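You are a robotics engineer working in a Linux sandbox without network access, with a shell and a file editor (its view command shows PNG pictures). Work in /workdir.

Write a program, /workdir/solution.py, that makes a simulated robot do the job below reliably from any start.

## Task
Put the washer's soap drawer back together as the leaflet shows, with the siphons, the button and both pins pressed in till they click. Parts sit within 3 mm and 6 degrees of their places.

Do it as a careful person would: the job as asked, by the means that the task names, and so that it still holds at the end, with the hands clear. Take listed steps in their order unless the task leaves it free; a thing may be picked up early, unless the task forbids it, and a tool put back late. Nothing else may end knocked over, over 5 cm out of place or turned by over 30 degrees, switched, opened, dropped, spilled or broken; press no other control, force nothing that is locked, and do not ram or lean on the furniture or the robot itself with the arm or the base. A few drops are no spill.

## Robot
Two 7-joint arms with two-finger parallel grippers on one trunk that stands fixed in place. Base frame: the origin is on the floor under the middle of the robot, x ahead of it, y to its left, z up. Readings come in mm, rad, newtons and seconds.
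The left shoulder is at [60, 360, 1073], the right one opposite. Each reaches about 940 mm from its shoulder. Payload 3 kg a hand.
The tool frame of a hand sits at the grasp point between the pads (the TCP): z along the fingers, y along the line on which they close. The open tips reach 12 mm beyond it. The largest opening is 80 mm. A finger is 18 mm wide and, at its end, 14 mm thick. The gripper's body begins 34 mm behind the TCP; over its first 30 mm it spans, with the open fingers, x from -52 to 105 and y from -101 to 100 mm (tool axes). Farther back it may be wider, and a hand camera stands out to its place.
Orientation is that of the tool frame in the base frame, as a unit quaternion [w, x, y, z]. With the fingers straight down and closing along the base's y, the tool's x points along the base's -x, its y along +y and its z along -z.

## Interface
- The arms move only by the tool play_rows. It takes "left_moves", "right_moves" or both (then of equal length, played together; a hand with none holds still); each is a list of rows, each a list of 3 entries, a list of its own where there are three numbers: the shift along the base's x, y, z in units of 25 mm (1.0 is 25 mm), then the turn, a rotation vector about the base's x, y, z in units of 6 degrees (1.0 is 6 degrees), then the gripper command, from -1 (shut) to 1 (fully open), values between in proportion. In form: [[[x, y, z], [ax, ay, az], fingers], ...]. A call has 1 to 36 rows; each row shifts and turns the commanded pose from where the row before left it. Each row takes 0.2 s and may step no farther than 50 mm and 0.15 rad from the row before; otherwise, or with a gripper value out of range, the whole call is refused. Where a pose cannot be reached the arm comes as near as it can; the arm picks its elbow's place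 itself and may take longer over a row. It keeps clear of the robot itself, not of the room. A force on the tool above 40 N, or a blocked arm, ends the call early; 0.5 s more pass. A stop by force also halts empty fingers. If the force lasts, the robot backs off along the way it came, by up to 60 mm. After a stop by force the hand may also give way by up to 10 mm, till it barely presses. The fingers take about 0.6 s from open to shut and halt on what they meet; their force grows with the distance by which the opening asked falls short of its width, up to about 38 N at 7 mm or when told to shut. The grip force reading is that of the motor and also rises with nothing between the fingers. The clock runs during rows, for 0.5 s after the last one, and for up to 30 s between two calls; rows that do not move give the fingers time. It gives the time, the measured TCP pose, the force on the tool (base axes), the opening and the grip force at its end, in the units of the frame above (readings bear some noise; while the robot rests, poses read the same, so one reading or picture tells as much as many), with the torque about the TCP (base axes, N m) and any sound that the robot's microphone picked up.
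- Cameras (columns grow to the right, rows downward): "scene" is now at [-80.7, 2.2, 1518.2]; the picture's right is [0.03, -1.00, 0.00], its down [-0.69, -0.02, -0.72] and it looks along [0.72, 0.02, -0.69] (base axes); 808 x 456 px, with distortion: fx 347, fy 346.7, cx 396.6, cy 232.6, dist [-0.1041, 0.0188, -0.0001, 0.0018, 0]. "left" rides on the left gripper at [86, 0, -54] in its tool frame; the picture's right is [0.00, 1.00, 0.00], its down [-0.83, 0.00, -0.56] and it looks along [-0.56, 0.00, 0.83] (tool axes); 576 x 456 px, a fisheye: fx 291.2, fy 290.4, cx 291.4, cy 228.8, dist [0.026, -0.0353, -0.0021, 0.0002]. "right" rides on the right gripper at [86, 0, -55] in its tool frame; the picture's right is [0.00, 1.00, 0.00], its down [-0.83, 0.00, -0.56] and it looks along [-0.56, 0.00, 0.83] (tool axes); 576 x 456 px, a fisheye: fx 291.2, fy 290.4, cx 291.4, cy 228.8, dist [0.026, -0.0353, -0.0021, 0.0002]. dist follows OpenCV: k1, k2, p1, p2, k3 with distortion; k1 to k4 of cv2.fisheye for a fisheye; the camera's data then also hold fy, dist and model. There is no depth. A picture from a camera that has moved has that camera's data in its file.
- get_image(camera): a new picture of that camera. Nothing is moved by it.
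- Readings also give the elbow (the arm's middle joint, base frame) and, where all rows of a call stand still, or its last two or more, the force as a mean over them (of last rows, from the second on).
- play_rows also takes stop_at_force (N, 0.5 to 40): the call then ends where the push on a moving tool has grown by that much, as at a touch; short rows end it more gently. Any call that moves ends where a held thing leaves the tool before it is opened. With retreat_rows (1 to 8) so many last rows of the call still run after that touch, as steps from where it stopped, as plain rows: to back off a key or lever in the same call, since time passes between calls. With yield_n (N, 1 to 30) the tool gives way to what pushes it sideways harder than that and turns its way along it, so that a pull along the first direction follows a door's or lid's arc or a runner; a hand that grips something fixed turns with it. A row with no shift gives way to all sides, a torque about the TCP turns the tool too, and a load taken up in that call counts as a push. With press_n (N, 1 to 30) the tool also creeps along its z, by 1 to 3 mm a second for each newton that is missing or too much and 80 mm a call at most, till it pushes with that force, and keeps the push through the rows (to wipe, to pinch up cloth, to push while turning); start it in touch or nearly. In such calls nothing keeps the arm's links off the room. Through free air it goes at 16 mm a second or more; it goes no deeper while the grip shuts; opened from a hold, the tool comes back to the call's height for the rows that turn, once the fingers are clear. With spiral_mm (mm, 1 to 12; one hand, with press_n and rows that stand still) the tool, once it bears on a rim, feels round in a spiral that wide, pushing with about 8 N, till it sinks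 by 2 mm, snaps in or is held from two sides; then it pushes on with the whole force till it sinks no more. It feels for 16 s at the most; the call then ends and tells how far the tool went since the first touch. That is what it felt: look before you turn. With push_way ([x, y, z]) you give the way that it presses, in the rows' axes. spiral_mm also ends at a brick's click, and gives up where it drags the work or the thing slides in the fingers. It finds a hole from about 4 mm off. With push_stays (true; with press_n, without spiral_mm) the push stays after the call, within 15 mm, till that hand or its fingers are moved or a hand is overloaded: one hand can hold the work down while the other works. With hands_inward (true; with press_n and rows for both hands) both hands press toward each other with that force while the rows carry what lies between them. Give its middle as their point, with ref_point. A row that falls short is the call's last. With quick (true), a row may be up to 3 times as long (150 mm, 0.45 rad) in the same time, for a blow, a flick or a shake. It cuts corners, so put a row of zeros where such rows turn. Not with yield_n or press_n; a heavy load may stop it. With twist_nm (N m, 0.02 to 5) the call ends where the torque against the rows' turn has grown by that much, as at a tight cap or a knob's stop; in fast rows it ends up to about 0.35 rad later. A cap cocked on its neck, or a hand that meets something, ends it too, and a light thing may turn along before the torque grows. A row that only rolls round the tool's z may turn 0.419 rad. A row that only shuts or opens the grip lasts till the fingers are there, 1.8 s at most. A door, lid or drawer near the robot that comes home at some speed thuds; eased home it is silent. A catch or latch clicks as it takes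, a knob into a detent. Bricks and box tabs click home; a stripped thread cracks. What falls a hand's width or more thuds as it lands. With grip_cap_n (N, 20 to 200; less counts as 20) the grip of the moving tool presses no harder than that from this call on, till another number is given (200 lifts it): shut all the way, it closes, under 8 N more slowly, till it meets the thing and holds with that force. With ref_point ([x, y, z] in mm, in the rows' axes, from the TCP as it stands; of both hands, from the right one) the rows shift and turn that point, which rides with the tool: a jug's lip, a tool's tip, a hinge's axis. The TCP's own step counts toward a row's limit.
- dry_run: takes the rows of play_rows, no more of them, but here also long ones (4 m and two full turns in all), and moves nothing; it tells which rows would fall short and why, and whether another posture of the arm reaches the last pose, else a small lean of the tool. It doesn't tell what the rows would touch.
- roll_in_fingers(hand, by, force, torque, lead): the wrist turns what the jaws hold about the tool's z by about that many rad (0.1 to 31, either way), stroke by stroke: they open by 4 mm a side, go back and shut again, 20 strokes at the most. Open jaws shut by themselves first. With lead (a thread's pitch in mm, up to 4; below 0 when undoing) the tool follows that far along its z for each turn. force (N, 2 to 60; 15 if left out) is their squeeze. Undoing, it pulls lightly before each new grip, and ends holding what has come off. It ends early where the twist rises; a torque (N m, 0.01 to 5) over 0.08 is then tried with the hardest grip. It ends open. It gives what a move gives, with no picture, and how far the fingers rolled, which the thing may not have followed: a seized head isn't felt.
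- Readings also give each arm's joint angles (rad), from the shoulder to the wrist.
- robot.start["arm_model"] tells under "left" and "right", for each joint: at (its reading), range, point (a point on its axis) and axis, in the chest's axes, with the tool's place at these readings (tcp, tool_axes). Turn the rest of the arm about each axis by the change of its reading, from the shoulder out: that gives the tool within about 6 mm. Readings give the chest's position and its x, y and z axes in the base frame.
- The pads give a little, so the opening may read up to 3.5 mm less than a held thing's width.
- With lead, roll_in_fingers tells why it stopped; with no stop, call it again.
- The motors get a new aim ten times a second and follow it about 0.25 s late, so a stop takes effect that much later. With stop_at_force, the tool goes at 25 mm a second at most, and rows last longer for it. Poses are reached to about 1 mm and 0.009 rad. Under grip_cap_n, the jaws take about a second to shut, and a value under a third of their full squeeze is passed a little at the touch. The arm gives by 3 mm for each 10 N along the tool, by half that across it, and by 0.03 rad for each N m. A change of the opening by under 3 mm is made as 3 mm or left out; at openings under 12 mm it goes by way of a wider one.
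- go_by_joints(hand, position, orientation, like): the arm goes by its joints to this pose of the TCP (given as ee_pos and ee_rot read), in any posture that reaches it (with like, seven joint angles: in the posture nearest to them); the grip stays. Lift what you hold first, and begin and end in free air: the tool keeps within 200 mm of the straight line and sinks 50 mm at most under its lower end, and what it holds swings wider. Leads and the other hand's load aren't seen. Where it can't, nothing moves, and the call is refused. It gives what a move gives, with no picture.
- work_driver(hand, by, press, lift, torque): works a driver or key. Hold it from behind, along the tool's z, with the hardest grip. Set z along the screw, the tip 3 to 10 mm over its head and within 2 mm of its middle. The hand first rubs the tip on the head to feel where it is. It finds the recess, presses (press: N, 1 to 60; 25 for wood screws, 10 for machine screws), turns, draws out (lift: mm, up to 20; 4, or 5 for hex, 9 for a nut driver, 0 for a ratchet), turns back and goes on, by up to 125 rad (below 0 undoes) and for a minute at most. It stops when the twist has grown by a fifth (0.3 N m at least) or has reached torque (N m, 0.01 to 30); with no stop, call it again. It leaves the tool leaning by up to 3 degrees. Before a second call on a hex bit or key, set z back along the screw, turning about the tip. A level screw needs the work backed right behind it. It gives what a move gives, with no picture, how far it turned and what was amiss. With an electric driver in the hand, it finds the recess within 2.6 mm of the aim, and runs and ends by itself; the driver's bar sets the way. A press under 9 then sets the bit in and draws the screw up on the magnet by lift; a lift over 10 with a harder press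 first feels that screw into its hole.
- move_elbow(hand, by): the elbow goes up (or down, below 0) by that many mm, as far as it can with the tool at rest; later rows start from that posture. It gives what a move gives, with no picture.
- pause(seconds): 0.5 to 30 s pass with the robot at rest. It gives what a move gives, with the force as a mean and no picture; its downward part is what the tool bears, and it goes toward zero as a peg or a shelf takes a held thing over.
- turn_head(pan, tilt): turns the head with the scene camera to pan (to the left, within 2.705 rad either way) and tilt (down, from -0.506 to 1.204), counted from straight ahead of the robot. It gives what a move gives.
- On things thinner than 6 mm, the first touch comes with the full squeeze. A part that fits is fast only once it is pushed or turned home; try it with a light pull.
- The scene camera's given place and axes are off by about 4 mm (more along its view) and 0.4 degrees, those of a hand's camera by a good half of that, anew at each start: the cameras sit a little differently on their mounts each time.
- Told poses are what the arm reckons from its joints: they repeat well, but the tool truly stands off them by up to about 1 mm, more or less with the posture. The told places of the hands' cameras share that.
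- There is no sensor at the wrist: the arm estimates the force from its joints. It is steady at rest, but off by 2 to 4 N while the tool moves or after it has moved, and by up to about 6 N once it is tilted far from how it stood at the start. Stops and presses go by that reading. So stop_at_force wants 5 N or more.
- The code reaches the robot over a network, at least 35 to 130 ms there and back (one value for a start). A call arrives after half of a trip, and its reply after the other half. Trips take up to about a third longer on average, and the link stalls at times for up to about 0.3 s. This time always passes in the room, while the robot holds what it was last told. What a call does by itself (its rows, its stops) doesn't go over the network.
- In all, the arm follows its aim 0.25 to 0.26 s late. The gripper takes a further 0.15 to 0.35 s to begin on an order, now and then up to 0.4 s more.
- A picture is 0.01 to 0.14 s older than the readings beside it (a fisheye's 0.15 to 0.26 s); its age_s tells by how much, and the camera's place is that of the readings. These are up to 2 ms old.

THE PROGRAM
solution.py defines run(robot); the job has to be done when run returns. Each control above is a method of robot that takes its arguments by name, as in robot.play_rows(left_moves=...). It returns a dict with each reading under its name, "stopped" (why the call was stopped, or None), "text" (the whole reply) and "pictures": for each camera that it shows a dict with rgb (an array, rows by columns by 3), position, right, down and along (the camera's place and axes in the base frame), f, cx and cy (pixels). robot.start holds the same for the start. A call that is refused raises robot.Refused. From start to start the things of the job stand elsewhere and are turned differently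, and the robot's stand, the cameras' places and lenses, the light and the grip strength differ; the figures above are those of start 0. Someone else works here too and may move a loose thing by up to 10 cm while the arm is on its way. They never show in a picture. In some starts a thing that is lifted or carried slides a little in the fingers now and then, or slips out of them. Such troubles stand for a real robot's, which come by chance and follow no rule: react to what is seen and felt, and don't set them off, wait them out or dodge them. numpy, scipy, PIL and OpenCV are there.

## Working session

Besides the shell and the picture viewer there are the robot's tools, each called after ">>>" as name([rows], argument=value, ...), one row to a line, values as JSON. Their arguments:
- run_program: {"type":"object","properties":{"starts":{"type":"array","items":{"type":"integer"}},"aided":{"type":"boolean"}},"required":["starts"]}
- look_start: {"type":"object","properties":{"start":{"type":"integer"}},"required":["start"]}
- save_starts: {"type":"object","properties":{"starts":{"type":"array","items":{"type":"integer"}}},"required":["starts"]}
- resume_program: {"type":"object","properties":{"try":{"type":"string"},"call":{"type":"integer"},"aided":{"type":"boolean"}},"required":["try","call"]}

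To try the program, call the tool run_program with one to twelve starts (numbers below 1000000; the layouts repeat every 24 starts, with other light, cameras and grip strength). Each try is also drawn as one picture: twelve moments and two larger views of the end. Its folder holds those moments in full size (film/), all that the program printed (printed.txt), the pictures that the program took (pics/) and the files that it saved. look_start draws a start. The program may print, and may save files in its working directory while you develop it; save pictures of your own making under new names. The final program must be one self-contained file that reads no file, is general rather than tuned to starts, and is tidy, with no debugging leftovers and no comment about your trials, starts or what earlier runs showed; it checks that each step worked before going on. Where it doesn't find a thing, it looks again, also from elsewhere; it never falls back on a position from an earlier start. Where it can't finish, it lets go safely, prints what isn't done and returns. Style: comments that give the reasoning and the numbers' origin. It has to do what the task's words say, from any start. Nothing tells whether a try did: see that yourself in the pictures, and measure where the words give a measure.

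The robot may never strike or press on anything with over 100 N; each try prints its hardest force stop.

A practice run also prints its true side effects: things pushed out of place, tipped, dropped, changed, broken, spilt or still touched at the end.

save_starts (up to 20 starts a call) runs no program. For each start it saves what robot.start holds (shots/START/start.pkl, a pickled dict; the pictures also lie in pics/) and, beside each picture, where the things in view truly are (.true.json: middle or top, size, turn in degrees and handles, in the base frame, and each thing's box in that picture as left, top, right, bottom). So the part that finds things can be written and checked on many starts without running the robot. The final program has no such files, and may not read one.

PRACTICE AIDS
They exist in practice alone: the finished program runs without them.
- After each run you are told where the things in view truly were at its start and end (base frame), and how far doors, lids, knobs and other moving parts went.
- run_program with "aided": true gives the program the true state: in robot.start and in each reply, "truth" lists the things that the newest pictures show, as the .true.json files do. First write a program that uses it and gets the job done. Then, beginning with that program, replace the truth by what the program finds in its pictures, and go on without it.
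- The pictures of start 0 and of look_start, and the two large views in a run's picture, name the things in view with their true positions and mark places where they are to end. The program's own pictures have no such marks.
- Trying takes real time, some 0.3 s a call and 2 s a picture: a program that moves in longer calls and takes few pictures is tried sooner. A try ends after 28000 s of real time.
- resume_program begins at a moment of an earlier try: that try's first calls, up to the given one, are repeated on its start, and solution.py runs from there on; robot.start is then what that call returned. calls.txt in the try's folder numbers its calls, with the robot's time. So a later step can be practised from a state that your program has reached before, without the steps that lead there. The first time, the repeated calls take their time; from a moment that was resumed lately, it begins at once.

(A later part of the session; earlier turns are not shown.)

```bash
cd /workdir; cat src/b_shapes.py; cat src/e_grips.py
```

```text
# -------------------------------------------------------------------- shapes
# The sizes were measured in close pictures of the parts. Each shape has its origin in the
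# middle of its underside and z up, as it stands in the finished drawer.

def corners(box, radius=0.):
    """The corners of a box (x0, x1, y0, y1, z0, z1), rounded off with this radius."""
    b = np.reshape(box, (3, 2)).astype(float)
    points = np.array(list(itertools.product(*(b + [radius, -radius]))))
    if not radius:
        return points
    ways = unit(np.array([w for w in itertools.product((0., 1.), repeat=3) if any(w)]))
    return np.vstack([p + radius * ways * np.sign(p - b.mean(1)) for p in points])


def circle(x, y, z, radius, n=24):
    a = np.arange(n) * 2 * np.pi / n
    return np.c_[x + radius * np.cos(a), y + radius * np.sin(a), np.full(n, float(z))]


def turned(*profile):
    """A convex turned piece from (radius, height) pairs."""
    return np.vstack([circle(0, 0, z, r) for r, z in profile])


def outline(z, *points):
    return np.array([(x, y, z) for x, y in points + points[:1]], float)


def window(x0, x1, y0, y1, z):
    return outline(z, (x0, y0), (x0, y1), (x1, y1), (x1, y0))


def hole(x, y, z, radius):
    return circle(x, y, z, radius, 16)[np.arange(0, -17, -1)]


class Shape:
    """boxes: what it hides and what a hand would hit. walls: the same with its hollows left open.
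    pieces: convex point sets that give its silhouette. rims: further edges, with the bright or
    coloured face on their left. rests: how it usually lies on the bench. repeat: the turn after
    which it looks the same."""

    def __init__(self, kind, colour, boxes, pieces=None, rims=(), rests=(np.eye(4),), repeat=360, walls=None):
        self.kind, self.colour, self.rims, self.repeat = kind, colour, rims, repeat
        self.boxes, self.walls = (np.array(b, float).reshape(-1, 3, 2) for b in (boxes, walls or boxes))
        self.pieces = [corners(b) for b in boxes] if pieces is None else pieces
        self.solid = self.pieces if kind in ('peg', 'cup') else [corners(b) for b in boxes]
        self.points = np.vstack(self.pieces or rims)
        self.middle = (self.points.min(0) + self.points.max(0)) / 2
        self.radius = np.linalg.norm(self.points - self.middle, axis=1).max()
        self.rests = [self.grounded(R @ shift(*-self.middle), 0) for R in rests]

    def grounded(self, T, level):
        """The pose T raised or lowered till the shape touches that level."""
        return shift(z=level - apply(T, self.points)[:, 2].min()) @ T


def plate_shape(colour, shoulder, tab, top):
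    return Shape('plate', colour, [(-1.5, 1.5, -37, 37, 0, shoulder), (-1.5, 1.5, -tab, tab, shoulder, top)])


def cup_shape(colour):
    """A beaded rim on a wall that tapers toward the foot."""
    ring = lambda x, y, z, r: [c + np.sign(c) * (x - r, y - r, 0) for c in circle(1e-6, 1e-6, z, r, 16)]
    return Shape('cup', colour, [(-31, 31, -25, 25, 0, 44)],
                 [np.array(ring(30.6, 24.2, 44, 1.5) + ring(31.2, 24.8, 43.4, 1.5) + ring(31.2, 24.8, 42.5, 1.5)),
                  np.array(ring(31.6, 25.4, 43, 4.3) + ring(29.8, 24, 0, 4.3))], repeat=180,
                 walls=[(-31, 31, -25, 25, 0, 2), (-5, 5, -5, 5, 0, 39), (-31, 31, -25, -22, 0, 44),
                        (-31, 31, 22, 25, 0, 44), (-31, -28, -25, 25, 0, 44), (28, 31, -25, 25, 0, 44)])


def peg_shape(colour, shank, head, lean):
    """shank and head are profiles for turned; lean is how it lies on its side."""
    (r, length), (R, top) = max(shank), (max(head)[0], head[-1][1])
    return Shape('peg', colour, [(-r, r, -r, r, 0, length), (-R, R, -R, R, length, top)],
                 [turned(*shank, (r, length + 2)), turned(*head)], rests=[turn(Y, lean)])


def siphon_shape(colour):
    return peg_shape(colour, [(8.5, 0), (9, .6), (9, 40)], [(9, 40), (11.5, 42.4), (11.5, 52.6), (10.1, 54)], 86.5)


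PIN = peg_shape('black', [(1.7, 0), (3, 2.5), (3, 20)], [(8, 20.1), (8, 31.8), (6.8, 33)], 92)
RIM = 55                        # height of the body's top
BODY = np.array([115, 68, RIM])  # its corner
GROOVES = 35, -25, -92          # where the plates stand along it
SLOTS = -50, 0, 50              # where they stand along the draining block
SHAPES = {
    # An A3 sheet on a white tent, leaning back and facing the robot; only its foot shows against the bench.
    'leaflet': Shape('stand', 'white', [(0, 60, -210, 210, 0, 297), (60, 120, -210, 210, 25, 225),
                                        (120, 185, -210, 210, 55, 150)], [],
                     [np.array([(0, 210, 100), (0, 210, 0), (0, -210, 0), (0, -210, 100.)])],
                     [turn(Z, -40) @ turn(Y, 27)], repeat=80),
    'body': Shape(
        'body', 'white', [(-115, 115, -68, 68, 0, RIM), (115, 122, -20, 20, 0, 50)], None,
        [outline(RIM, (115, -68), (115, 68), (-115, 68), (-115, 10), (95, 10), (95, -65), (-115, -65), (-115, -68)),
         window(-64, 0, 13, 65, RIM), window(4, 68, 13, 65, RIM),
         hole(-98.5, 39, RIM, 4.6), hole(105, 42, RIM, 3.7), hole(105, -42, RIM, 3.7)],
        walls=[(-115, 115, -68, 68, 0, 4), (95, 115, -68, 68, 0, RIM), (115, 122, -20, 20, 0, 50),
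               (-115, -112, -68, 10, 0, 39),                                                # low rear wall
               *((-115, 95, y, y + 3, 0, RIM) for y in (-68, 10, 65)),                      # long walls
               *((x0, x1, 10, 68, 0, RIM) for x0, x1 in ((-115, -64), (0, 4), (68, 95))),   # round the cups' bays
               *((x - 5, x + 5, y, y + 4, 0, RIM) for x in GROOVES for y in (-65, 6)),      # ribs
               *((x - 3, x + 3, 36, 42, 0, 64) for x in (-76, 80))]),                       # studs
    'front': Shape(
        'front', 'white', [(3, 11, -76, 76, 0, 70), (-24, 3, -55, 55, 55, 58), (11, 25, -46, 46, 22, 40),
                           (-5, 3, -26.5, 26.5, 0, 55)],
        [corners((3, 10.7, -76, 76, 0, 70), 2), corners((-24, 4, -55, 55, 56, 58))],
        [hole(-15.5, 42, 58, 4), hole(-15.5, -42, 58, 4)]),
    'draining block': Shape('stand', 'wood', [(-75, 75, -45, 45, 0, 22)], repeat=180),
    'pin holder': Shape('stand', 'wood', [(-22, 22, -68, 68, 0, 24)], repeat=180),
    'divider': plate_shape('green', 50, 22, 65),
    'gate': plate_shape('blue', 46, 16, 66),
    'strainer': plate_shape('grey', 50, 13, 64),
    'bleach cup': cup_shape('yellow'),
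    'softener cup': cup_shape('pink'),
    'cover': Shape(
        'cover', 'teal', [(-86, 86, 20, 27, 0, 3), (-86, 86, -27, -20, 0, 3), (66, 86, -27, 27, 0, 3),
                          (-86, -66, -27, 27, 0, 3), (-6, 6, -20, 20, 0, 18)], None,
        [hole(78, 0, 3, 3.7), hole(-78, 0, 3, 3.7)], repeat=180),
    'bleach siphon': siphon_shape('yellow'),
    'softener siphon': siphon_shape('pink'),
    'button': peg_shape('red', [(2.3, 0), (4, 2.5), (4, 16)], [(11, 16.1), (11, 27.7), (9.7, 29)], 91),
    'first pin': PIN,
    'second pin': PIN,
}


def hand_boxes(opening):
    """The gripper in its tool frame: fingers, body, the box on its back, camera, wrist."""
    g = opening / 2
    boxes = [(-9, 9, g, g + 14.5, -6, 12), (-10, 10, g + 8, g + 21, -14, -6), (-11, 11, g + 12, g + 27, -34, -14)]
    boxes += [(x0, x1, -y1, -y0, z0, z1) for x0, x1, y0, y1, z0, z1 in boxes]
    return np.array(boxes + [(-23, 23, -101, 101, -50, -34), (-32, 32, -104, 104, -110, -50),
                             (-52, -23, -21, 21, -92, -48), (72, 106, -13, 13, -78, -45),
                             (23, 72, -6, 6, -100, -68), (-55, 55, -55, 55, -250, -100)], float).reshape(-1, 3, 2)


def pad_shape(opening):
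    """The edges of the two black finger pads as the hand's own camera sees them."""
    g = opening / 2
    lines = [np.array([(9, g + .5, 9.5), (9, g + 9.3, 9.5), (9, g + 9.3, -5.5)]),
             np.array([(8, g + 8, -5.5), (-9, g + 8, -5.5), (-9, g + 1, -5.5)])]
    return Shape('pads', 'dark', [], [], [l[::-1] for l in lines] + [l * [1, -1, 1] for l in lines])


# ----------------------------------------------------------- grips and places

# pose: the tool in the held part's frame. entry: the same before the fingers close; it may be a
# little askew, for the pads turn a light part square. width: of the part between the pads.
# opening: on the way in. use: 'seat' fits the part, 'pass' offers it to the other hand, 'move'
# only carries it over the bench, 'pinch' takes it from wherever it fell.
Grip = namedtuple('Grip', 'pose entry width opening use lean')
LEANS = (0, 10, -10, 20, -20, 30, -30, 25, -25, 40, -40)   # a leaning hand reaches farther


def grips(use, x, y, tips, way, width, clear, leans=(0,), skews=(), frame=np.eye(4), flips=(0, 180)):
    """Grips from above with the finger tips at this height, the plainest first. The hand leans
    about the line it closes on. clear is the room for each finger; skews are rotation vectors."""
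    found = []
    for skew, lean, flip in itertools.product([np.zeros(3), *skews, *-np.array(skews)], leans, flips):
        height = tips + 12 * np.cos(np.radians(lean)) + 9 * abs(np.sin(np.radians(lean)))
        pose = frame @ facing(x, y, height, way + flip, lean)
        entry = frame @ shift(x, y, height) @ turn(Z, way) @ turn(skew, 1.) @ turn(Z, flip) @ turn(Y, lean) @ DOWN
        found.append((abs(lean) + 2 * np.linalg.norm(skew),
                      Grip(pose, entry, width, min(80, width + 2 * clear + .4 * abs(skew[2])), use, lean)))
    return [grip for _, grip in sorted(found, key=lambda f: f[0])]


def plate_grips(name):
    """The tab by its edges, which centres the plate in the pads' grooves. The finger tips have
    to stay above the body's rim."""
    return grips('seat', 0, 0, 52.5, 0, 2 * SHAPES[name].boxes[1, 1, 1], 7, skews=(3 * X, 4 * Y))


def cup_grips():
    """The bays leave no room round a cup, so it is set in by its stem."""
    return (grips('seat', 0, 0, 26, 90, 10, 6) + grips('move', 0, 0, 24, 0, 50, 7, LEANS[:7])
            + grips('move', 0, 0, 24, 90, 62, 7, LEANS[:7]))


def peg_grips(name, shank_at):
    """A lying peg is lifted by its shank, the head away from the camera, and the other hand
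    takes the head end on, its tips 3 mm short of the head's underside."""
    shape = SHAPES[name]
    (_, r), _, (_, length) = shape.boxes[0]
    (_, R), _, (_, top) = shape.boxes[1]
    lying = inverse(shape.rests[0])
    return (grips('seat', 0, 0, length + 3.2, 0, 2 * R, 7)
            + grips('pass', shank_at - top / 2, 0, 1.5, 0, 2 * r, 8, (0,), [12 * Z], lying, flips=[0])
            + grips('move', 0, 0, 1.5, 90, top, 6, LEANS, [12 * Z], lying)
            + grips('move', length / 2, 0, 1.5, 0, 2 * R, 6, LEANS, [25 * Z], lying)
            + grips('move', shank_at - top / 2, 0, 1.5, 0, 2 * r, 8, LEANS, [12 * Z], lying))


GRIPS = {
    'body': (grips('move', 5, 39, 32, 0, 58, 8, LEANS[:7]) + grips('move', 15, 11.5, 38, 0, 3, 9, LEANS[:3])
             + grips('move', 2, 34, 38, 90, 4, 9, LEANS[:7])),
    'divider': plate_grips('divider'),
    'gate': plate_grips('gate'),
    'strainer': plate_grips('strainer'),
    'bleach cup': cup_grips(),
    'softener cup': cup_grips(),
    'bleach siphon': peg_grips('bleach siphon', 24),
    'softener siphon': peg_grips('softener siphon', 24),
    'cover': (grips('seat', 0, 0, 7, 90, 12, 8, LEANS[:5], [3 * X]) + grips('move', 0, 0, 5, 0, 40, 7, LEANS[:7])),
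    'button': peg_grips('button', 4.5),
    'front': grips('seat', 6.9, 0, 59.5, 90, 8, 8, LEANS[:7], [4 * X]),   # as deep as its flange allows
    'first pin': peg_grips('first pin', 8),
    'second pin': peg_grips('second pin', 8),
}


def pinches(shape, T):
    """Grips for a part that lies anyhow at T, on any two opposite faces, the firmest first."""
    points, normals, area = surface(shape, 4000)
    lines = [Z, *(turn(Z, t)[:3, 1] for t in range(0, 180, 15 if shape.kind == 'peg' else 90))]
    found = []
    for y, lean in itertools.product([y for y in lines if abs(y @ T[2, :3]) < .6], range(-45, 46, 15)):
        down = unit(y * (y @ T[2, :3]) - T[2, :3])
        frame = np.eye(4)
        frame[:3, :3] = turn(y, lean)[:3, :3] @ np.array([np.cross(y, down), y, down]).T
        p, square = points @ frame[:3, :3], normals @ y
        for x in p[:, 0].mean() + np.arange(-5, 6) * min(shape.radius / 5, 8):
            strip = np.abs(p[:, 0] - x) < 9
            if strip.sum() < 20:
                continue
            # The palm lies 46 mm behind the finger tips, and the pads are 17 mm long.
            first, last = p[strip, 2].min() + 2, min(p[strip, 2].max() - .1, p[:, 2].min() + 43)
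            for tips in np.linspace(first, last, max(0, min(7, int((last - first) / 3 + 2)))):
                passed = strip & (p[:, 2] < tips)
                lo, hi = p[passed, 1].min(), p[passed, 1].max()
                faces = [p[passed & (p[:, 2] > tips - 17) & (square * side > .97) & (np.abs(p[:, 1] - at) < 1)]
                         for side, at in ((-1, lo), (1, hi))]
                touch = min(map(len, faces)) * area
                if touch < 12 or hi - lo > 75 or np.linalg.norm((faces[0].mean(0) - faces[1].mean(0))[::2]) > 4:
                    continue
                at = np.vstack(faces).mean(0)
                cost = (np.linalg.norm(at - p.mean(0)) / 6 + abs(at[0] - x) / 3 + abs(lean) / 30 + 4 * abs(y @ T[2, :3])
                        - min(touch, 60) / 20 - min(tips - at[2], 6) + max(0, hi - lo - 68) / 3)
                for flip, clear in itertools.product((0, 180), (6, 3)):
                    pose = frame @ shift(x, (lo + hi) / 2, tips - 12) @ turn(Z, flip)
                    found.append((cost - clear / 2,
                                  Grip(pose, pose, hi - lo, min(80, hi - lo + 2 * clear), 'pinch', lean)))
    return [grip for _, grip in sorted(found, key=lambda f: f[0])]


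# poses: the ways the part may sit, in the body's frame. entry: how far above its place it first
# meets something. clicks: it has to be pressed home.
Seat = namedtuple('Seat', 'poses entry clicks')


def seat(x, y, z, turns, entry, clicks=False):
    return Seat([shift(x, y, z) @ turn(Z, t) for t in turns], entry, clicks)


# In the leaflet's order. A round part's turns are those that leave room for the fingers.
SEATS = {
    'divider': seat(GROOVES[0], -27.5, 4, (0, 180), 51),
    'gate': seat(GROOVES[1], -27.5, 4, (0, 180), 51),
    'strainer': seat(GROOVES[2], -27.5, 4, (0, 180), 51),
    'bleach cup': seat(36, 39, 4, (0, 180), 51),
    'softener cup': seat(-32, 39, 4, (0, 180), 51),
    'bleach siphon': seat(36, 39, 14, (90, 270), 29, True),
    'softener siphon': seat(-32, 39, 14, (90, 270), 29, True),
    'cover': seat(2, 39, RIM, (0, 180), 9),
    'button': seat(-98.5, 39, RIM - 16, (0, 180), 16, True),
    'front': seat(120.5, 0, 0, (0,), 50),
    'first pin': seat(105, 42, 39.5, (0, 180), 18.5, True),
    'second pin': seat(105, -42, 39.5, (0, 180), 18.5, True),
}


def skin(boxes, step=7):
    """Points all over the faces of these boxes."""
    points = []
    for box in boxes:
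        axes = [np.linspace(lo, hi, int(np.ceil((hi - lo) / step)) + 1) for lo, hi in box]
        grid = np.array(np.meshgrid(*axes)).reshape(3, -1).T
        points.append(grid[(grid[..., None] == box).any((1, 2))])
    return np.vstack(points)


@functools.lru_cache(None)
def hand_skin(opening):
    boxes = hand_boxes(opening)
    return np.vstack([skin(boxes[:6], 7), skin(boxes[6:-1], 12), skin(boxes[-1:], 30)])


def wrist_skin(side, poses):
    """For each tool pose, points on the underside of the wrist joint's housing, a drum some 110 mm
    across that stands out to one side. Behind a hand that leans outward it hangs low."""
    flat = np.array([p for p in itertools.product(range(-56, 57, 14), repeat=2) if np.hypot(*p) < 60])
    bowl = np.c_[flat, -np.sqrt(60 ** 2 - dot(flat, flat))]
    joint = posture(side, poses)
    return np.hstack([(joint.wrist + mm * joint.axis)[:, None] + bowl for mm in (-10, 40, 90)])


def hands_clear(given, taken, tool):
    """True if a hand at the pose tool in the other's frame can come in and shut, and the other open."""
    boxes = np.vstack([hand_boxes(given.width), hand_boxes(min(80, given.width + 20))[:6]]) + [-2, 2]
    for back, opening in ((0, taken.width), (0, taken.opening), (20, taken.opening), (45, taken.opening)):
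        points = apply(drawn_back(tool, back), hand_skin(round(opening)))[:, None]
        if ((points > boxes[..., 0]) & (points < boxes[..., 1])).all(-1).any():
            return False
    return True


class Terrain:
    """A height map of the bench and the things (boxes, pose) on it, grown by a margin. What is
    free on it can also be reached from straight above."""
    CELL, CORNER, SIZE = 2., np.array([100, -900]), (600, 900)

    def __init__(self, things, margin=4):
        tiles = []
        for boxes, pose in things:
            for box in boxes:   # in slices, which follow a leaning thing
                levels = np.linspace(*box[2], int(np.ptp(box[2]) * np.hypot(*pose[:2, 2]) / 5) + 2)
                tiles += [apply(pose, corners([*box[:2], z])) for z in zip(levels, levels[1:])]
        self.height = np.full(self.SIZE, BENCH, np.float32)
        for tile in sorted(tiles, key=lambda t: t[:, 2].max()):
            hull = cv2.convexHull(self.cells(tile)[:, ::-1].copy())
            cv2.fillConvexPoly(self.height, hull, tile[:, 2].max() + min(margin - 2, 3))
        size = 2 * round(margin / self.CELL) + 1
        self.height = cv2.dilate(self.height, cv2.getStructuringElement(cv2.MORPH_ELLIPSE, (size, size)))

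    def cells(self, points):
        return np.clip((points[..., :2] - self.CORNER) / self.CELL + .5, 0, np.subtract(self.SIZE, 1)).astype(np.int32)

    def above(self, points):
        cells = self.cells(points)
        return points[..., 2] - self.height[cells[..., 0], cells[..., 1]]

    def gap(self, poses, points):
        """For each pose the least height of the points above the map."""
        gaps = [np.zeros(0)]
        for i in range(0, len(poses), 200):
            T = np.asarray(poses[i:i + 200], np.float32)
            gaps.append(self.above(points.astype(np.float32) @ T[:, :3, :3].transpose(0, 2, 1)
                                   + T[:, None, :3, 3]).min(1))
        return np.concatenate(gaps)
```

```bash
cd /workdir; cat src/a_math.py; cat src/f_plan.py
```

```text
"""Puts the washer's soap drawer together in the leaflet's order.

The hand cameras find each part by its colour and fit its known shape to the edges. The body is
moved to where both hands can reach it. Each part is then picked up, passed to the other hand if
it has to be stood upright, lined up over its place by camera, felt down into it and, if it has
a catch, pressed till that clicks. A part that has been moved or has fallen is looked for again.
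"""
import contextlib
import copy
import functools
import itertools
from collections import namedtuple

import cv2
import numpy as np
from scipy import ndimage
from scipy.spatial import ConvexHull
from scipy.spatial.transform import Rotation

# ------------------------------------------------------------------ geometry
# Lengths are mm, angles degrees unless said otherwise. A pose is a 4 x 4 matrix.

X, Y, Z = np.eye(3)


def unit(v):
    return v / np.maximum(np.linalg.norm(v, axis=-1, keepdims=True), 1e-9)


def dot(a, b):
    return (a * b).sum(-1)


def shift(x=0., y=0., z=0.):
    T = np.eye(4)
    T[:3, 3] = x, y, z
    return T


def turn(axis, degrees):
    T = np.eye(4)
    T[:3, :3] = Rotation.from_rotvec(np.radians(degrees) * np.asarray(axis)).as_matrix()
    return T


def nudge(d):
    """The pose made of a shift d[:3] and a rotation vector d[3:] in degrees."""
    return shift(*d[:3]) @ turn(np.asarray(d[3:6]), 1.)


def offset(T):
    """The inverse of nudge."""
    return np.r_[T[:3, 3], np.degrees(Rotation.from_matrix(T[:3, :3]).as_rotvec())]


def inverse(T):
    return np.linalg.inv(T)


def apply(T, points):
    return np.asarray(points, float) @ T[:3, :3].T + T[:3, 3]


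def heading(v):
    return np.degrees(np.arctan2(v[1], v[0]))


def angle(a, b):
    return np.degrees(np.arccos(np.clip(dot(unit(a), unit(b)), -1, 1)))


def apart(A, B):
    return np.linalg.norm(A[:3, 3] - B[:3, 3])


def twisted(A, B):
    return np.linalg.norm(offset(inverse(A) @ B)[3:])


def swing(a, b):
    """The rotation vector that turns the direction a into b the short way."""
    return unit(np.cross(a, b)) * angle(a, b)


def about(point, T):
    """The turn T made about this point."""
    return shift(*point) @ T @ shift(*-np.asarray(point))


def up(T, mm):
    return shift(z=mm) @ T


def drawn_back(T, mm):
    return T @ shift(z=-mm)


# ------------------------------------------------------------------ planning

# What a hand holds: the part, the grip and the part's pose in the tool frame.
Load = namedtuple('Load', 'name grip pose')
# An arm and a grip to take a thing with.
Way = namedtuple('Way', 'arm grip')
# How a part changes hands: the giver's tool pose, the taker's grip and the turn about the part's axis to it.
Meeting = namedtuple('Meeting', 'tool grip roll')
# How a thing gets to another place on the bench.
Move = namedtuple('Move', 'name arm grip goal')


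def can_hold(arm, tools, opening, terrain, spare=0.):
    """True for tool poses that point down, are within reach and leave hand and wrist clear."""
    ok = tools[:, 2, 2] < -.7
    if ok.any():
        ok[ok] = within_reach(arm.side, tools[ok], spare)
        ok[ok] = terrain.gap(tools[ok], hand_skin(round(opening))) > 0
        ok[ok] = terrain.above(wrist_skin(arm.side, tools[ok])).min(1) > 0
    return ok


def distance_to(box, frames, points):
    """For each level frame the least distance, seen from above, from the points to a box in it."""
    local = (points[None, :, :2] - frames[:, None, :2, 3]) @ frames[:, :2, :2]
    return np.linalg.norm(local - np.clip(local, box[:2, 0], box[:2, 1]), axis=-1).min(1)


def bounds(points):
    return np.c_[points.min(0), points.max(0)]


class Scene:
    """What is known of the things, and the choice of grips and places."""

    def __init__(self, arms):
        self.arms = arms
        self.at = {}        # poses of the things on the bench
        self.seated = {}    # poses of the fitted parts in the body's frame
        self.loose = set()  # those of them that have not clicked yet
        self.missing = {}   # where to look for the things whose pose is not known
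        self.misses = []    # the tool poses of picks that failed
        self.area = None    # the bench, as far as things were seen to stand on it

    def pose(self, name):
        return self.at['body'] @ self.seated[name] if name in self.seated else self.at[name]

    def standing(self, *but):
        """The names of the things that are not in a hand."""
        carried = self.holder and self.holder.load.name == 'body'
        return [n for n in [*self.at, *self.seated]
                if n not in but and not (carried and (n == 'body' or n in self.seated))]

    def solids(self, *but):
        return [(SHAPES[n].boxes, self.pose(n)) for n in self.standing(*but)]

    def walls(self, *but):
        return [(SHAPES[n].walls, self.pose(n)) for n in self.standing(*but)]

    @property
    def holder(self):
        return next((arm for arm in self.arms if arm.load), None)

    def other(self, arm):
        return self.arms[self.arms[0] is arm]

    def put(self, name, pose):
        """Note a thing's place, without the height error of the arm that saw it if it stands as usual."""
        self.missing.pop(name, None)
        self.at[name] = pose
        if not self.astray(name):
            self.at[name] = self.lowered(name)

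    def lowered(self, name):
        return SHAPES[name].grounded(self.at[name], BENCH + 6 * (SHAPES[name].kind == 'plate'))

    def astray(self, name):
        """True unless the part is on the bench, or a plate in the block, and the usual way up."""
        T = self.at[name]
        return name in SEATS and (angle(T[2, :3], SHAPES[name].rests[0][2, :3]) > 5
                                  or apart(T, self.lowered(name)) > 2.5)

    def footprint(self, name):
        """Points round the thing's outline as seen from above."""
        hull = cv2.convexHull(apply(self.at[name], SHAPES[name].points)[:, :2].astype(np.float32))[:, 0]
        return along_line(np.c_[np.vstack([hull, hull[:1]]), np.zeros(len(hull) + 1)], 8)[0]

    def spots(self, name, now, step, twist):
        """Poses all over the bench for a thing lying as it does at now, and how far each keeps
        from the rim of the known area."""
        shape = SHAPES[name]
        grid = [np.arange(lo, hi, step) for lo, hi in self.area[:2]]
        turns = [turn(Z, t) @ shift(*-apply(now, shape.middle)[:2]) @ now for t in np.arange(0, 360, twist)]
        poses = (np.array([shift(*p) for p in itertools.product(*grid)])[:, None] @ turns).reshape(-1, 4, 4)
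        p = corners(bounds(shape.points)) @ poses[:, :2, :3].transpose(0, 2, 1) + poses[:, None, :2, 3]
        inside = np.minimum(p - self.area[:2, 0], self.area[:2, 1] - p).min((1, 2))
        return poses[inside > 10], inside[inside > 10]

    def roomy_spots(self, name, now, keep_clear=None):
        """The free ones among the spots, those with most room round them and near to now first."""
        shape = SHAPES[name]
        poses, inside = self.spots(name, now, 25, 30)
        level = shift(*-apply(now, shape.middle)[:2]) @ now
        outline, frames = bounds(apply(level, shape.points)), poses @ inverse(level)
        room = distance_to(outline, frames, np.vstack([self.footprint(n) for n in self.at if n != name]))
        ok = (room > 15) & (Terrain(self.solids(name)).gap(poses, shape.middle[None]) > 0)
        if keep_clear is not None:
            ok &= distance_to(outline, frames, keep_clear) > 25
        cost = (np.linalg.norm(frames[:, :2, 3] - apply(now, shape.middle)[:2], axis=1) / 8
                - np.minimum(room, 90) - np.minimum(inside, 50))
        return poses[ok][np.argsort(cost[ok])]

    def seat_choices(self, name, arm, grip, terrain):
        """The poses in the body in which this arm can fit the part with this grip."""
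        poses = np.array(SEATS[name].poses)
        goals = self.at['body'] @ poses
        return poses[can_hold(arm, goals @ grip.pose, grip.width + 6, terrain)
                     & (terrain.gap(goals, skin(SHAPES[name].boxes)) > -1)]

    def seat_terrain(self, name, *but):
        return Terrain(self.solids('body', name, *self.seated, *but))

    def setters(self, name, *but):
        """The arms and grips that can fit the part."""
        terrain = self.seat_terrain(name, *but)
        return [Way(arm, grip) for grip in GRIPS[name] if grip.use == 'seat' for arm in self.arms
                if len(self.seat_choices(name, arm, grip, terrain))]

    def ways(self, name, *but):
        """Every way to pick the part up that ends in its seat, wherever it may lie."""
        direct = self.setters(name, *but)
        return direct + [Way(arm, grip) for grip in GRIPS[name] if grip.use == 'pass'
                         for arm in self.arms if any(way.arm is not arm for way in direct)]

    def untried_first(self, name, ways):
        """A grip counts as tried if one near it, closing on the same line, has failed. Twice is enough."""
        tools = [self.at[name] @ way.grip.entry for way in ways]
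        misses = [sum(apart(tool, T) < 15 and abs(tool[:3, 1] @ T[:3, 1]) > .9 for T in self.misses) for tool in tools]
        return [ways[i] for i in np.argsort(misses, kind='stable') if misses[i] < 2]

    def way(self, name):
        """The plainest way from where the part lies, or None."""
        if self.astray(name):
            return self.way_from_anywhere(name)
        terrain = Terrain(self.solids(name))
        for way in self.untried_first(name, self.ways(name)):
            if can_hold(way.arm, self.at[name][None] @ way.grip.entry, way.grip.opening, terrain)[0]:
                return way

    def open_ways(self, name, ways=None, *but):
        """Yields those of the ways, by default of all pinches, that can get at a part that fell."""
        terrain, T = Terrain(self.walls(name, *but), 2), self.at[name]
        if ways is None:
            ways = [Way(arm, grip) for grip in pinches(SHAPES[name], T) for arm in self.arms]
        for arm, grip in self.untried_first(name, ways):
            if can_hold(arm, np.array([drawn_back(T @ grip.entry, mm) for mm in (0, 15, 30)]),
                        grip.opening, terrain).all():
                yield Way(arm, grip)

    def way_from_anywhere(self, name):
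        """For a part that fell: the grip that fits it, else one that the other hand can take it
        from, else any by which it can be laid down in the open."""
        setters = self.setters(name)
        passing = (way for way in self.open_ways(name)
                   if self.meeting(way.arm, Load(name, way.grip, inverse(way.grip.pose)), setters))
        return next(itertools.chain(self.open_ways(name, setters), passing, self.open_ways(name)), None)

    def meeting(self, giver, load, setters):
        """How the other hand can take the load with a grip that fits it, or None. A lying peg is
        best taken across the giver's grip, for then the two pairs of pads square it both ways."""
        grips = [way.grip for way in setters if way.arm is not giver and np.allclose(way.grip.entry, way.grip.pose)]
        for roll in [turn(Z, t) for t in ((90, 0, 45, 135) if SHAPES[load.name].kind == 'peg' else (0,))]:
            for lean in sorted({abs(grip.lean) for grip in grips}):
                found = [(cost, Meeting(tool, grip, roll)) for grip in grips if abs(grip.lean) == lean
                         and hands_clear(load.grip, grip, load.pose @ roll @ grip.pose)
                         for cost, tool in self.meeting_place(giver, load.pose @ roll @ grip.pose)]
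                if found:
                    return min(found, key=lambda f: f[0])[1]

    def meeting_place(self, giver, taken):
        """Yields the cost and pose of the giver's tool, if there is one, that lets the other tool
        stand at taken in its frame: each wrist on its own side, low over a free part of the bench."""
        backs = np.array([-250 * Z, apply(taken, -250 * Z)])
        left = giver.side * unit(backs[0] - backs[1])
        ahead = unit(np.cross(left, backs.mean(0) + 1))
        frame = np.eye(4)
        frame[:3, :3] = ahead, left, np.cross(ahead, left)
        terrain = Terrain(self.solids(), 15)
        places = np.array(list(itertools.product(range(420, 681, 20), range(-240, 241, 30), range(820, 971, 25))))
        below = places[:, 2] - terrain.above(places[:, None] + circle(0, 0, 0, 40, 12)).min(1)
        cost = (places[:, 2] + 3 * below + 3 * np.maximum(0, self.area[0, 0] + 90 - places[:, 0])
                + np.abs(places[:, 1]) / 8 + np.linalg.norm(places - giver.aim[:3, 3], axis=1) / 6)
        turns = [turn(Y, t) @ frame for t in range(0, 360, 30)]
        turns = [R for R in turns if max(R[2, 2], (R @ taken)[2, 2]) < .2]
        tools = np.array([shift(*p) for p in places])[:, None] @ turns
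        tools, cost = tools.reshape(-1, 4, 4), np.repeat(cost, len(turns))
        ok = np.ones(len(tools), bool)
        for side, poses in ((giver.side, tools), (-giver.side, tools @ taken),
                            (-giver.side, tools @ drawn_back(taken, 100))):
            ok &= within_reach(side, poses, 20)
            cost = cost + 200 * poses[:, 2, 2] + 10 * np.abs(posture(side, poses).q7 + .8)
        stances = np.array([drawn_back(T, mm) for T in (np.eye(4), taken) for mm in (0, 50, 100)])   # coming and going
        for i in np.flatnonzero(ok)[np.argsort(cost[ok])]:
            wrists = np.vstack([wrist_skin(giver.side, tools[i]), wrist_skin(-giver.side, tools[i] @ taken)])
            if min(terrain.gap(tools[i] @ stances, hand_skin(30)).min(), terrain.above(wrists).min()) > 15:
                yield cost[i], tools[i]
                return

    def detour(self, arm, goal, clear):
        """Up to two stops, turned as the goal is, that take a small part round the body and not across
        it. The bays are deeper than the fingers are long, so a part must not fall into one, nor off
        the bench: a row over either counts tenfold. clear tells the poses that have room."""
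        if not arm.load or SHAPES[arm.load.name].kind not in ('plate', 'cup', 'peg'):
            return []
        middle, body = apply(arm.load.pose, SHAPES[arm.load.name].middle), self.at['body']
        ring = apply(body, along_line(window(-170, 180, -125, 125, 0), 50)[0])
        stops = np.array([shift(*(p - apply(goal, middle))[:2]) @ goal for p in ring])
        stops = [goal, *stops[within_reach(arm.side, stops, 10) & clear(stops)]]

        def cost(A, B):
            path = np.linspace(apply(A, middle), apply(B, middle), 20)
            over = (np.abs(apply(inverse(body), path)) < BODY + 30)[:, :2].all(1)
            at_edge = ramp(path[:, 0] - self.area[0, 0], 90, -30)   # a part that falls may bounce some 100 mm
            return max(apart(A, B) / 35, twisted(A, B) / 8) * (1 + 9 * np.maximum(over, at_edge).mean())

        first, last = np.array([(cost(arm.aim, T), cost(T, goal)) for T in stops]).T
        between = np.array([[cost(A, B) + (A is not B) for B in stops] for A in stops])
        i, j = np.unravel_index(np.argmin(first[:, None] + between + last), between.shape)
        return [stops[k] for k in dict.fromkeys((i, j)) if k]

    def lifts(self, name, *but):
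        """The arms and grips that can lift the thing where it lies."""
        terrain = Terrain(self.solids(name, *but))
        return [way for way in self.untried_first(name, [Way(arm, grip) for grip in GRIPS[name] for arm in self.arms])
                if can_hold(way.arm, self.at[name][None] @ way.grip.entry, way.grip.opening, terrain)[0]]

    def carries(self, name, poses, *but, pinch=False):
        """Moves to those of the poses that one grip can both start from and end at, in their order."""
        terrain = Terrain(self.solids(name, *but))
        lifts = list(itertools.islice(self.open_ways(name) if pinch else self.lifts(name, *but), 12))
        for i in range(0, len(poses) if lifts else 0, 40):
            for arm, grip in lifts:
                ok = can_hold(arm, up(poses[i:i + 40] @ grip.pose, 3 * pinch), grip.opening, terrain, 10)
                if ok.any():
                    yield Move(name, arm, grip, poses[i + ok.argmax()])

    def move_aside(self, name, keep_clear=None, pinch=False):
        """A move to a roomy place from which the part can go on to its seat, or None. With
        keep_clear, getting off those points is enough."""
        poses, terrain = self.roomy_spots(name, self.at[name], keep_clear), Terrain(self.solids(name))
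        onward = np.zeros(len(poses), bool)
        for way in self.ways(name):
            if np.allclose(way.grip.entry, way.grip.pose) and not way.grip.lean:
                onward[~onward] = can_hold(way.arm, poses[~onward] @ way.grip.pose, way.grip.opening + 10, terrain, 30)
        move = next(self.carries(name, poses[onward], pinch=pinch), None)
        return move if move or keep_clear is None else next(self.carries(name, poses), None)

    def body_costs(self, poses, spare):
        """For each pose of the body, about how many extra moves the parts' reach would call for."""
        cost = np.zeros(len(poses))
        for name in SEATS.keys() & self.at.keys():
            kind, place = SHAPES[name].kind, self.at[name][:2, 3]
            fits = {arm: np.any([within_reach(arm.side, poses @ pose @ grip.pose, spare) for pose in SEATS[name].poses
                                 for grip in GRIPS[name][:2 // len(SEATS[name].poses)]], 0) for arm in self.arms}
            lifters = {a for a in self.arms if a.side * place[1] >= 0 or np.hypot(*place - (60, 360 * a.side)) < 770}
            setters = [a for a in self.arms if (lifters - {a} if kind == 'peg' else a in lifters)]
            cost += np.where(np.any([fits[a] for a in setters], 0), 0,
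                             np.where(np.any(list(fits.values()), 0) & (kind != 'plate'), 1.5, 100))
        return cost

    def body_moves(self, shun=None):
        """The moves that bring the body to a place where the hands can fit all that is left; none
        if it stands well, unless it is to make room for the part shun. A move counts 1, and a
        thing that stands close part of one."""
        now = self.at['body']
        poses = self.spots('body', now, 20, 15)[0]
        poses = np.vstack([now[None], poses[(np.abs(poses[:, 1, 3]) < 260) & (poses[:, 0, 3] < 780)]])
        shifts = np.linalg.norm((poses - now)[:, :3, 3], axis=1)
        cost = self.body_costs(poses, 25) + 1 + shifts / 500 + 100 * (shifts < 30) * bool(shun)
        cost[0] = 100 if shun else self.body_costs(now[None], 5)[0]
        least, blocks = np.r_[4, np.full(len(poses) - 1, 15)], {}
        for name in self.at.keys() - {'body'}:
            kind = SHAPES[name].kind
            length = 147 if kind == 'stand' or 'pin' in name else 122   # these are still there when the front is on
            gap = distance_to(np.array([(-115, length), (-70, 70)]), poses, self.footprint(name))
            blocks[name] = gap < least
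            cost += np.where(blocks[name], 100 if kind in ('stand', 'plate') else 1.5,
                             .6 * ramp(gap, 100 if kind == 'peg' else 45, 15))
            cost += 5 * ramp(gap, 110, 15) * (name == shun)
        for i in np.argsort(cost)[:150]:
            if cost[i] > 99:
                break
            if i == 0:
                return []
            blockers = [n for n in sorted(blocks) if blocks[n][i]]
            last = next(self.carries('body', poses[i:i + 1], *blockers), None)
            if last:
                trial, moves = copy.copy(self), []
                for name in blockers:
                    moves.append(trial.move_aside(name, apply(poses[i], skin([[(-125, 150), (-80, 80), (0, 1)]], 15))))
                    trial.at = {**trial.at, name: moves[-1].goal} if moves[-1] else trial.at
                if all(moves):
                    return moves + [last]
        raise Stuck('no place was found for the body that both hands can work at')

    def freeing_moves(self, name):
        """Moves that should open a way for a part that has none: its own, a neighbour's or the body's."""
        astray, seatable = self.astray(name), self.ways(name)
        if not astray and seatable and (move := self.move_aside(name)):
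            return [move]
        places = [apply(T, SHAPES[name].middle) for T in (self.at[name], self.at['body'] @ SEATS[name].poses[0])]
        places = places[:1] if astray else places
        around = np.vstack([p + circle(0, 0, 0, r) for p in places for r in (1, 50, 100)])
        movable = [n for n in self.at if n in GRIPS and n != name and SHAPES[n].kind != 'plate'
                   and distance_to(np.zeros((2, 2)), np.array([shift(*p) for p in places]),
                                   self.footprint(n)).min() < 200]
        movable.sort(key=lambda n: n == 'body')
        body_in_way = not seatable
        for group in [*itertools.combinations(movable, 1), *itertools.combinations(movable, 2)]:
            gone = [*group, *(self.seated if 'body' in group else ())]
            lifts = self.open_ways(name, None, *gone) if astray else self.ways(name, *gone) and self.lifts(name, *gone)
            if way := next(iter(lifts), None):
                tool = self.at[name] @ way.grip.entry
                room = np.vstack([around, apply(tool, hand_skin(80)[::12]), wrist_skin(way.arm.side, tool)[0, ::3]])
                for other in group:
                    if other != 'body' and (move := self.move_aside(other, room[room[:, 2] < BENCH + 100])):
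                        return [move]
                if 'body' in group:
                    body_in_way = True
                    break
        inside = (np.abs(apply(inverse(self.at['body']), places[0])) < BODY)[:2].all()
        if body_in_way and not inside:
            return self.body_moves(name)
        if not astray and (move := self.move_aside(name, pinch=True)):
            return [move]
        raise Stuck(f'the {name} lies where the fingers cannot get at it')
```

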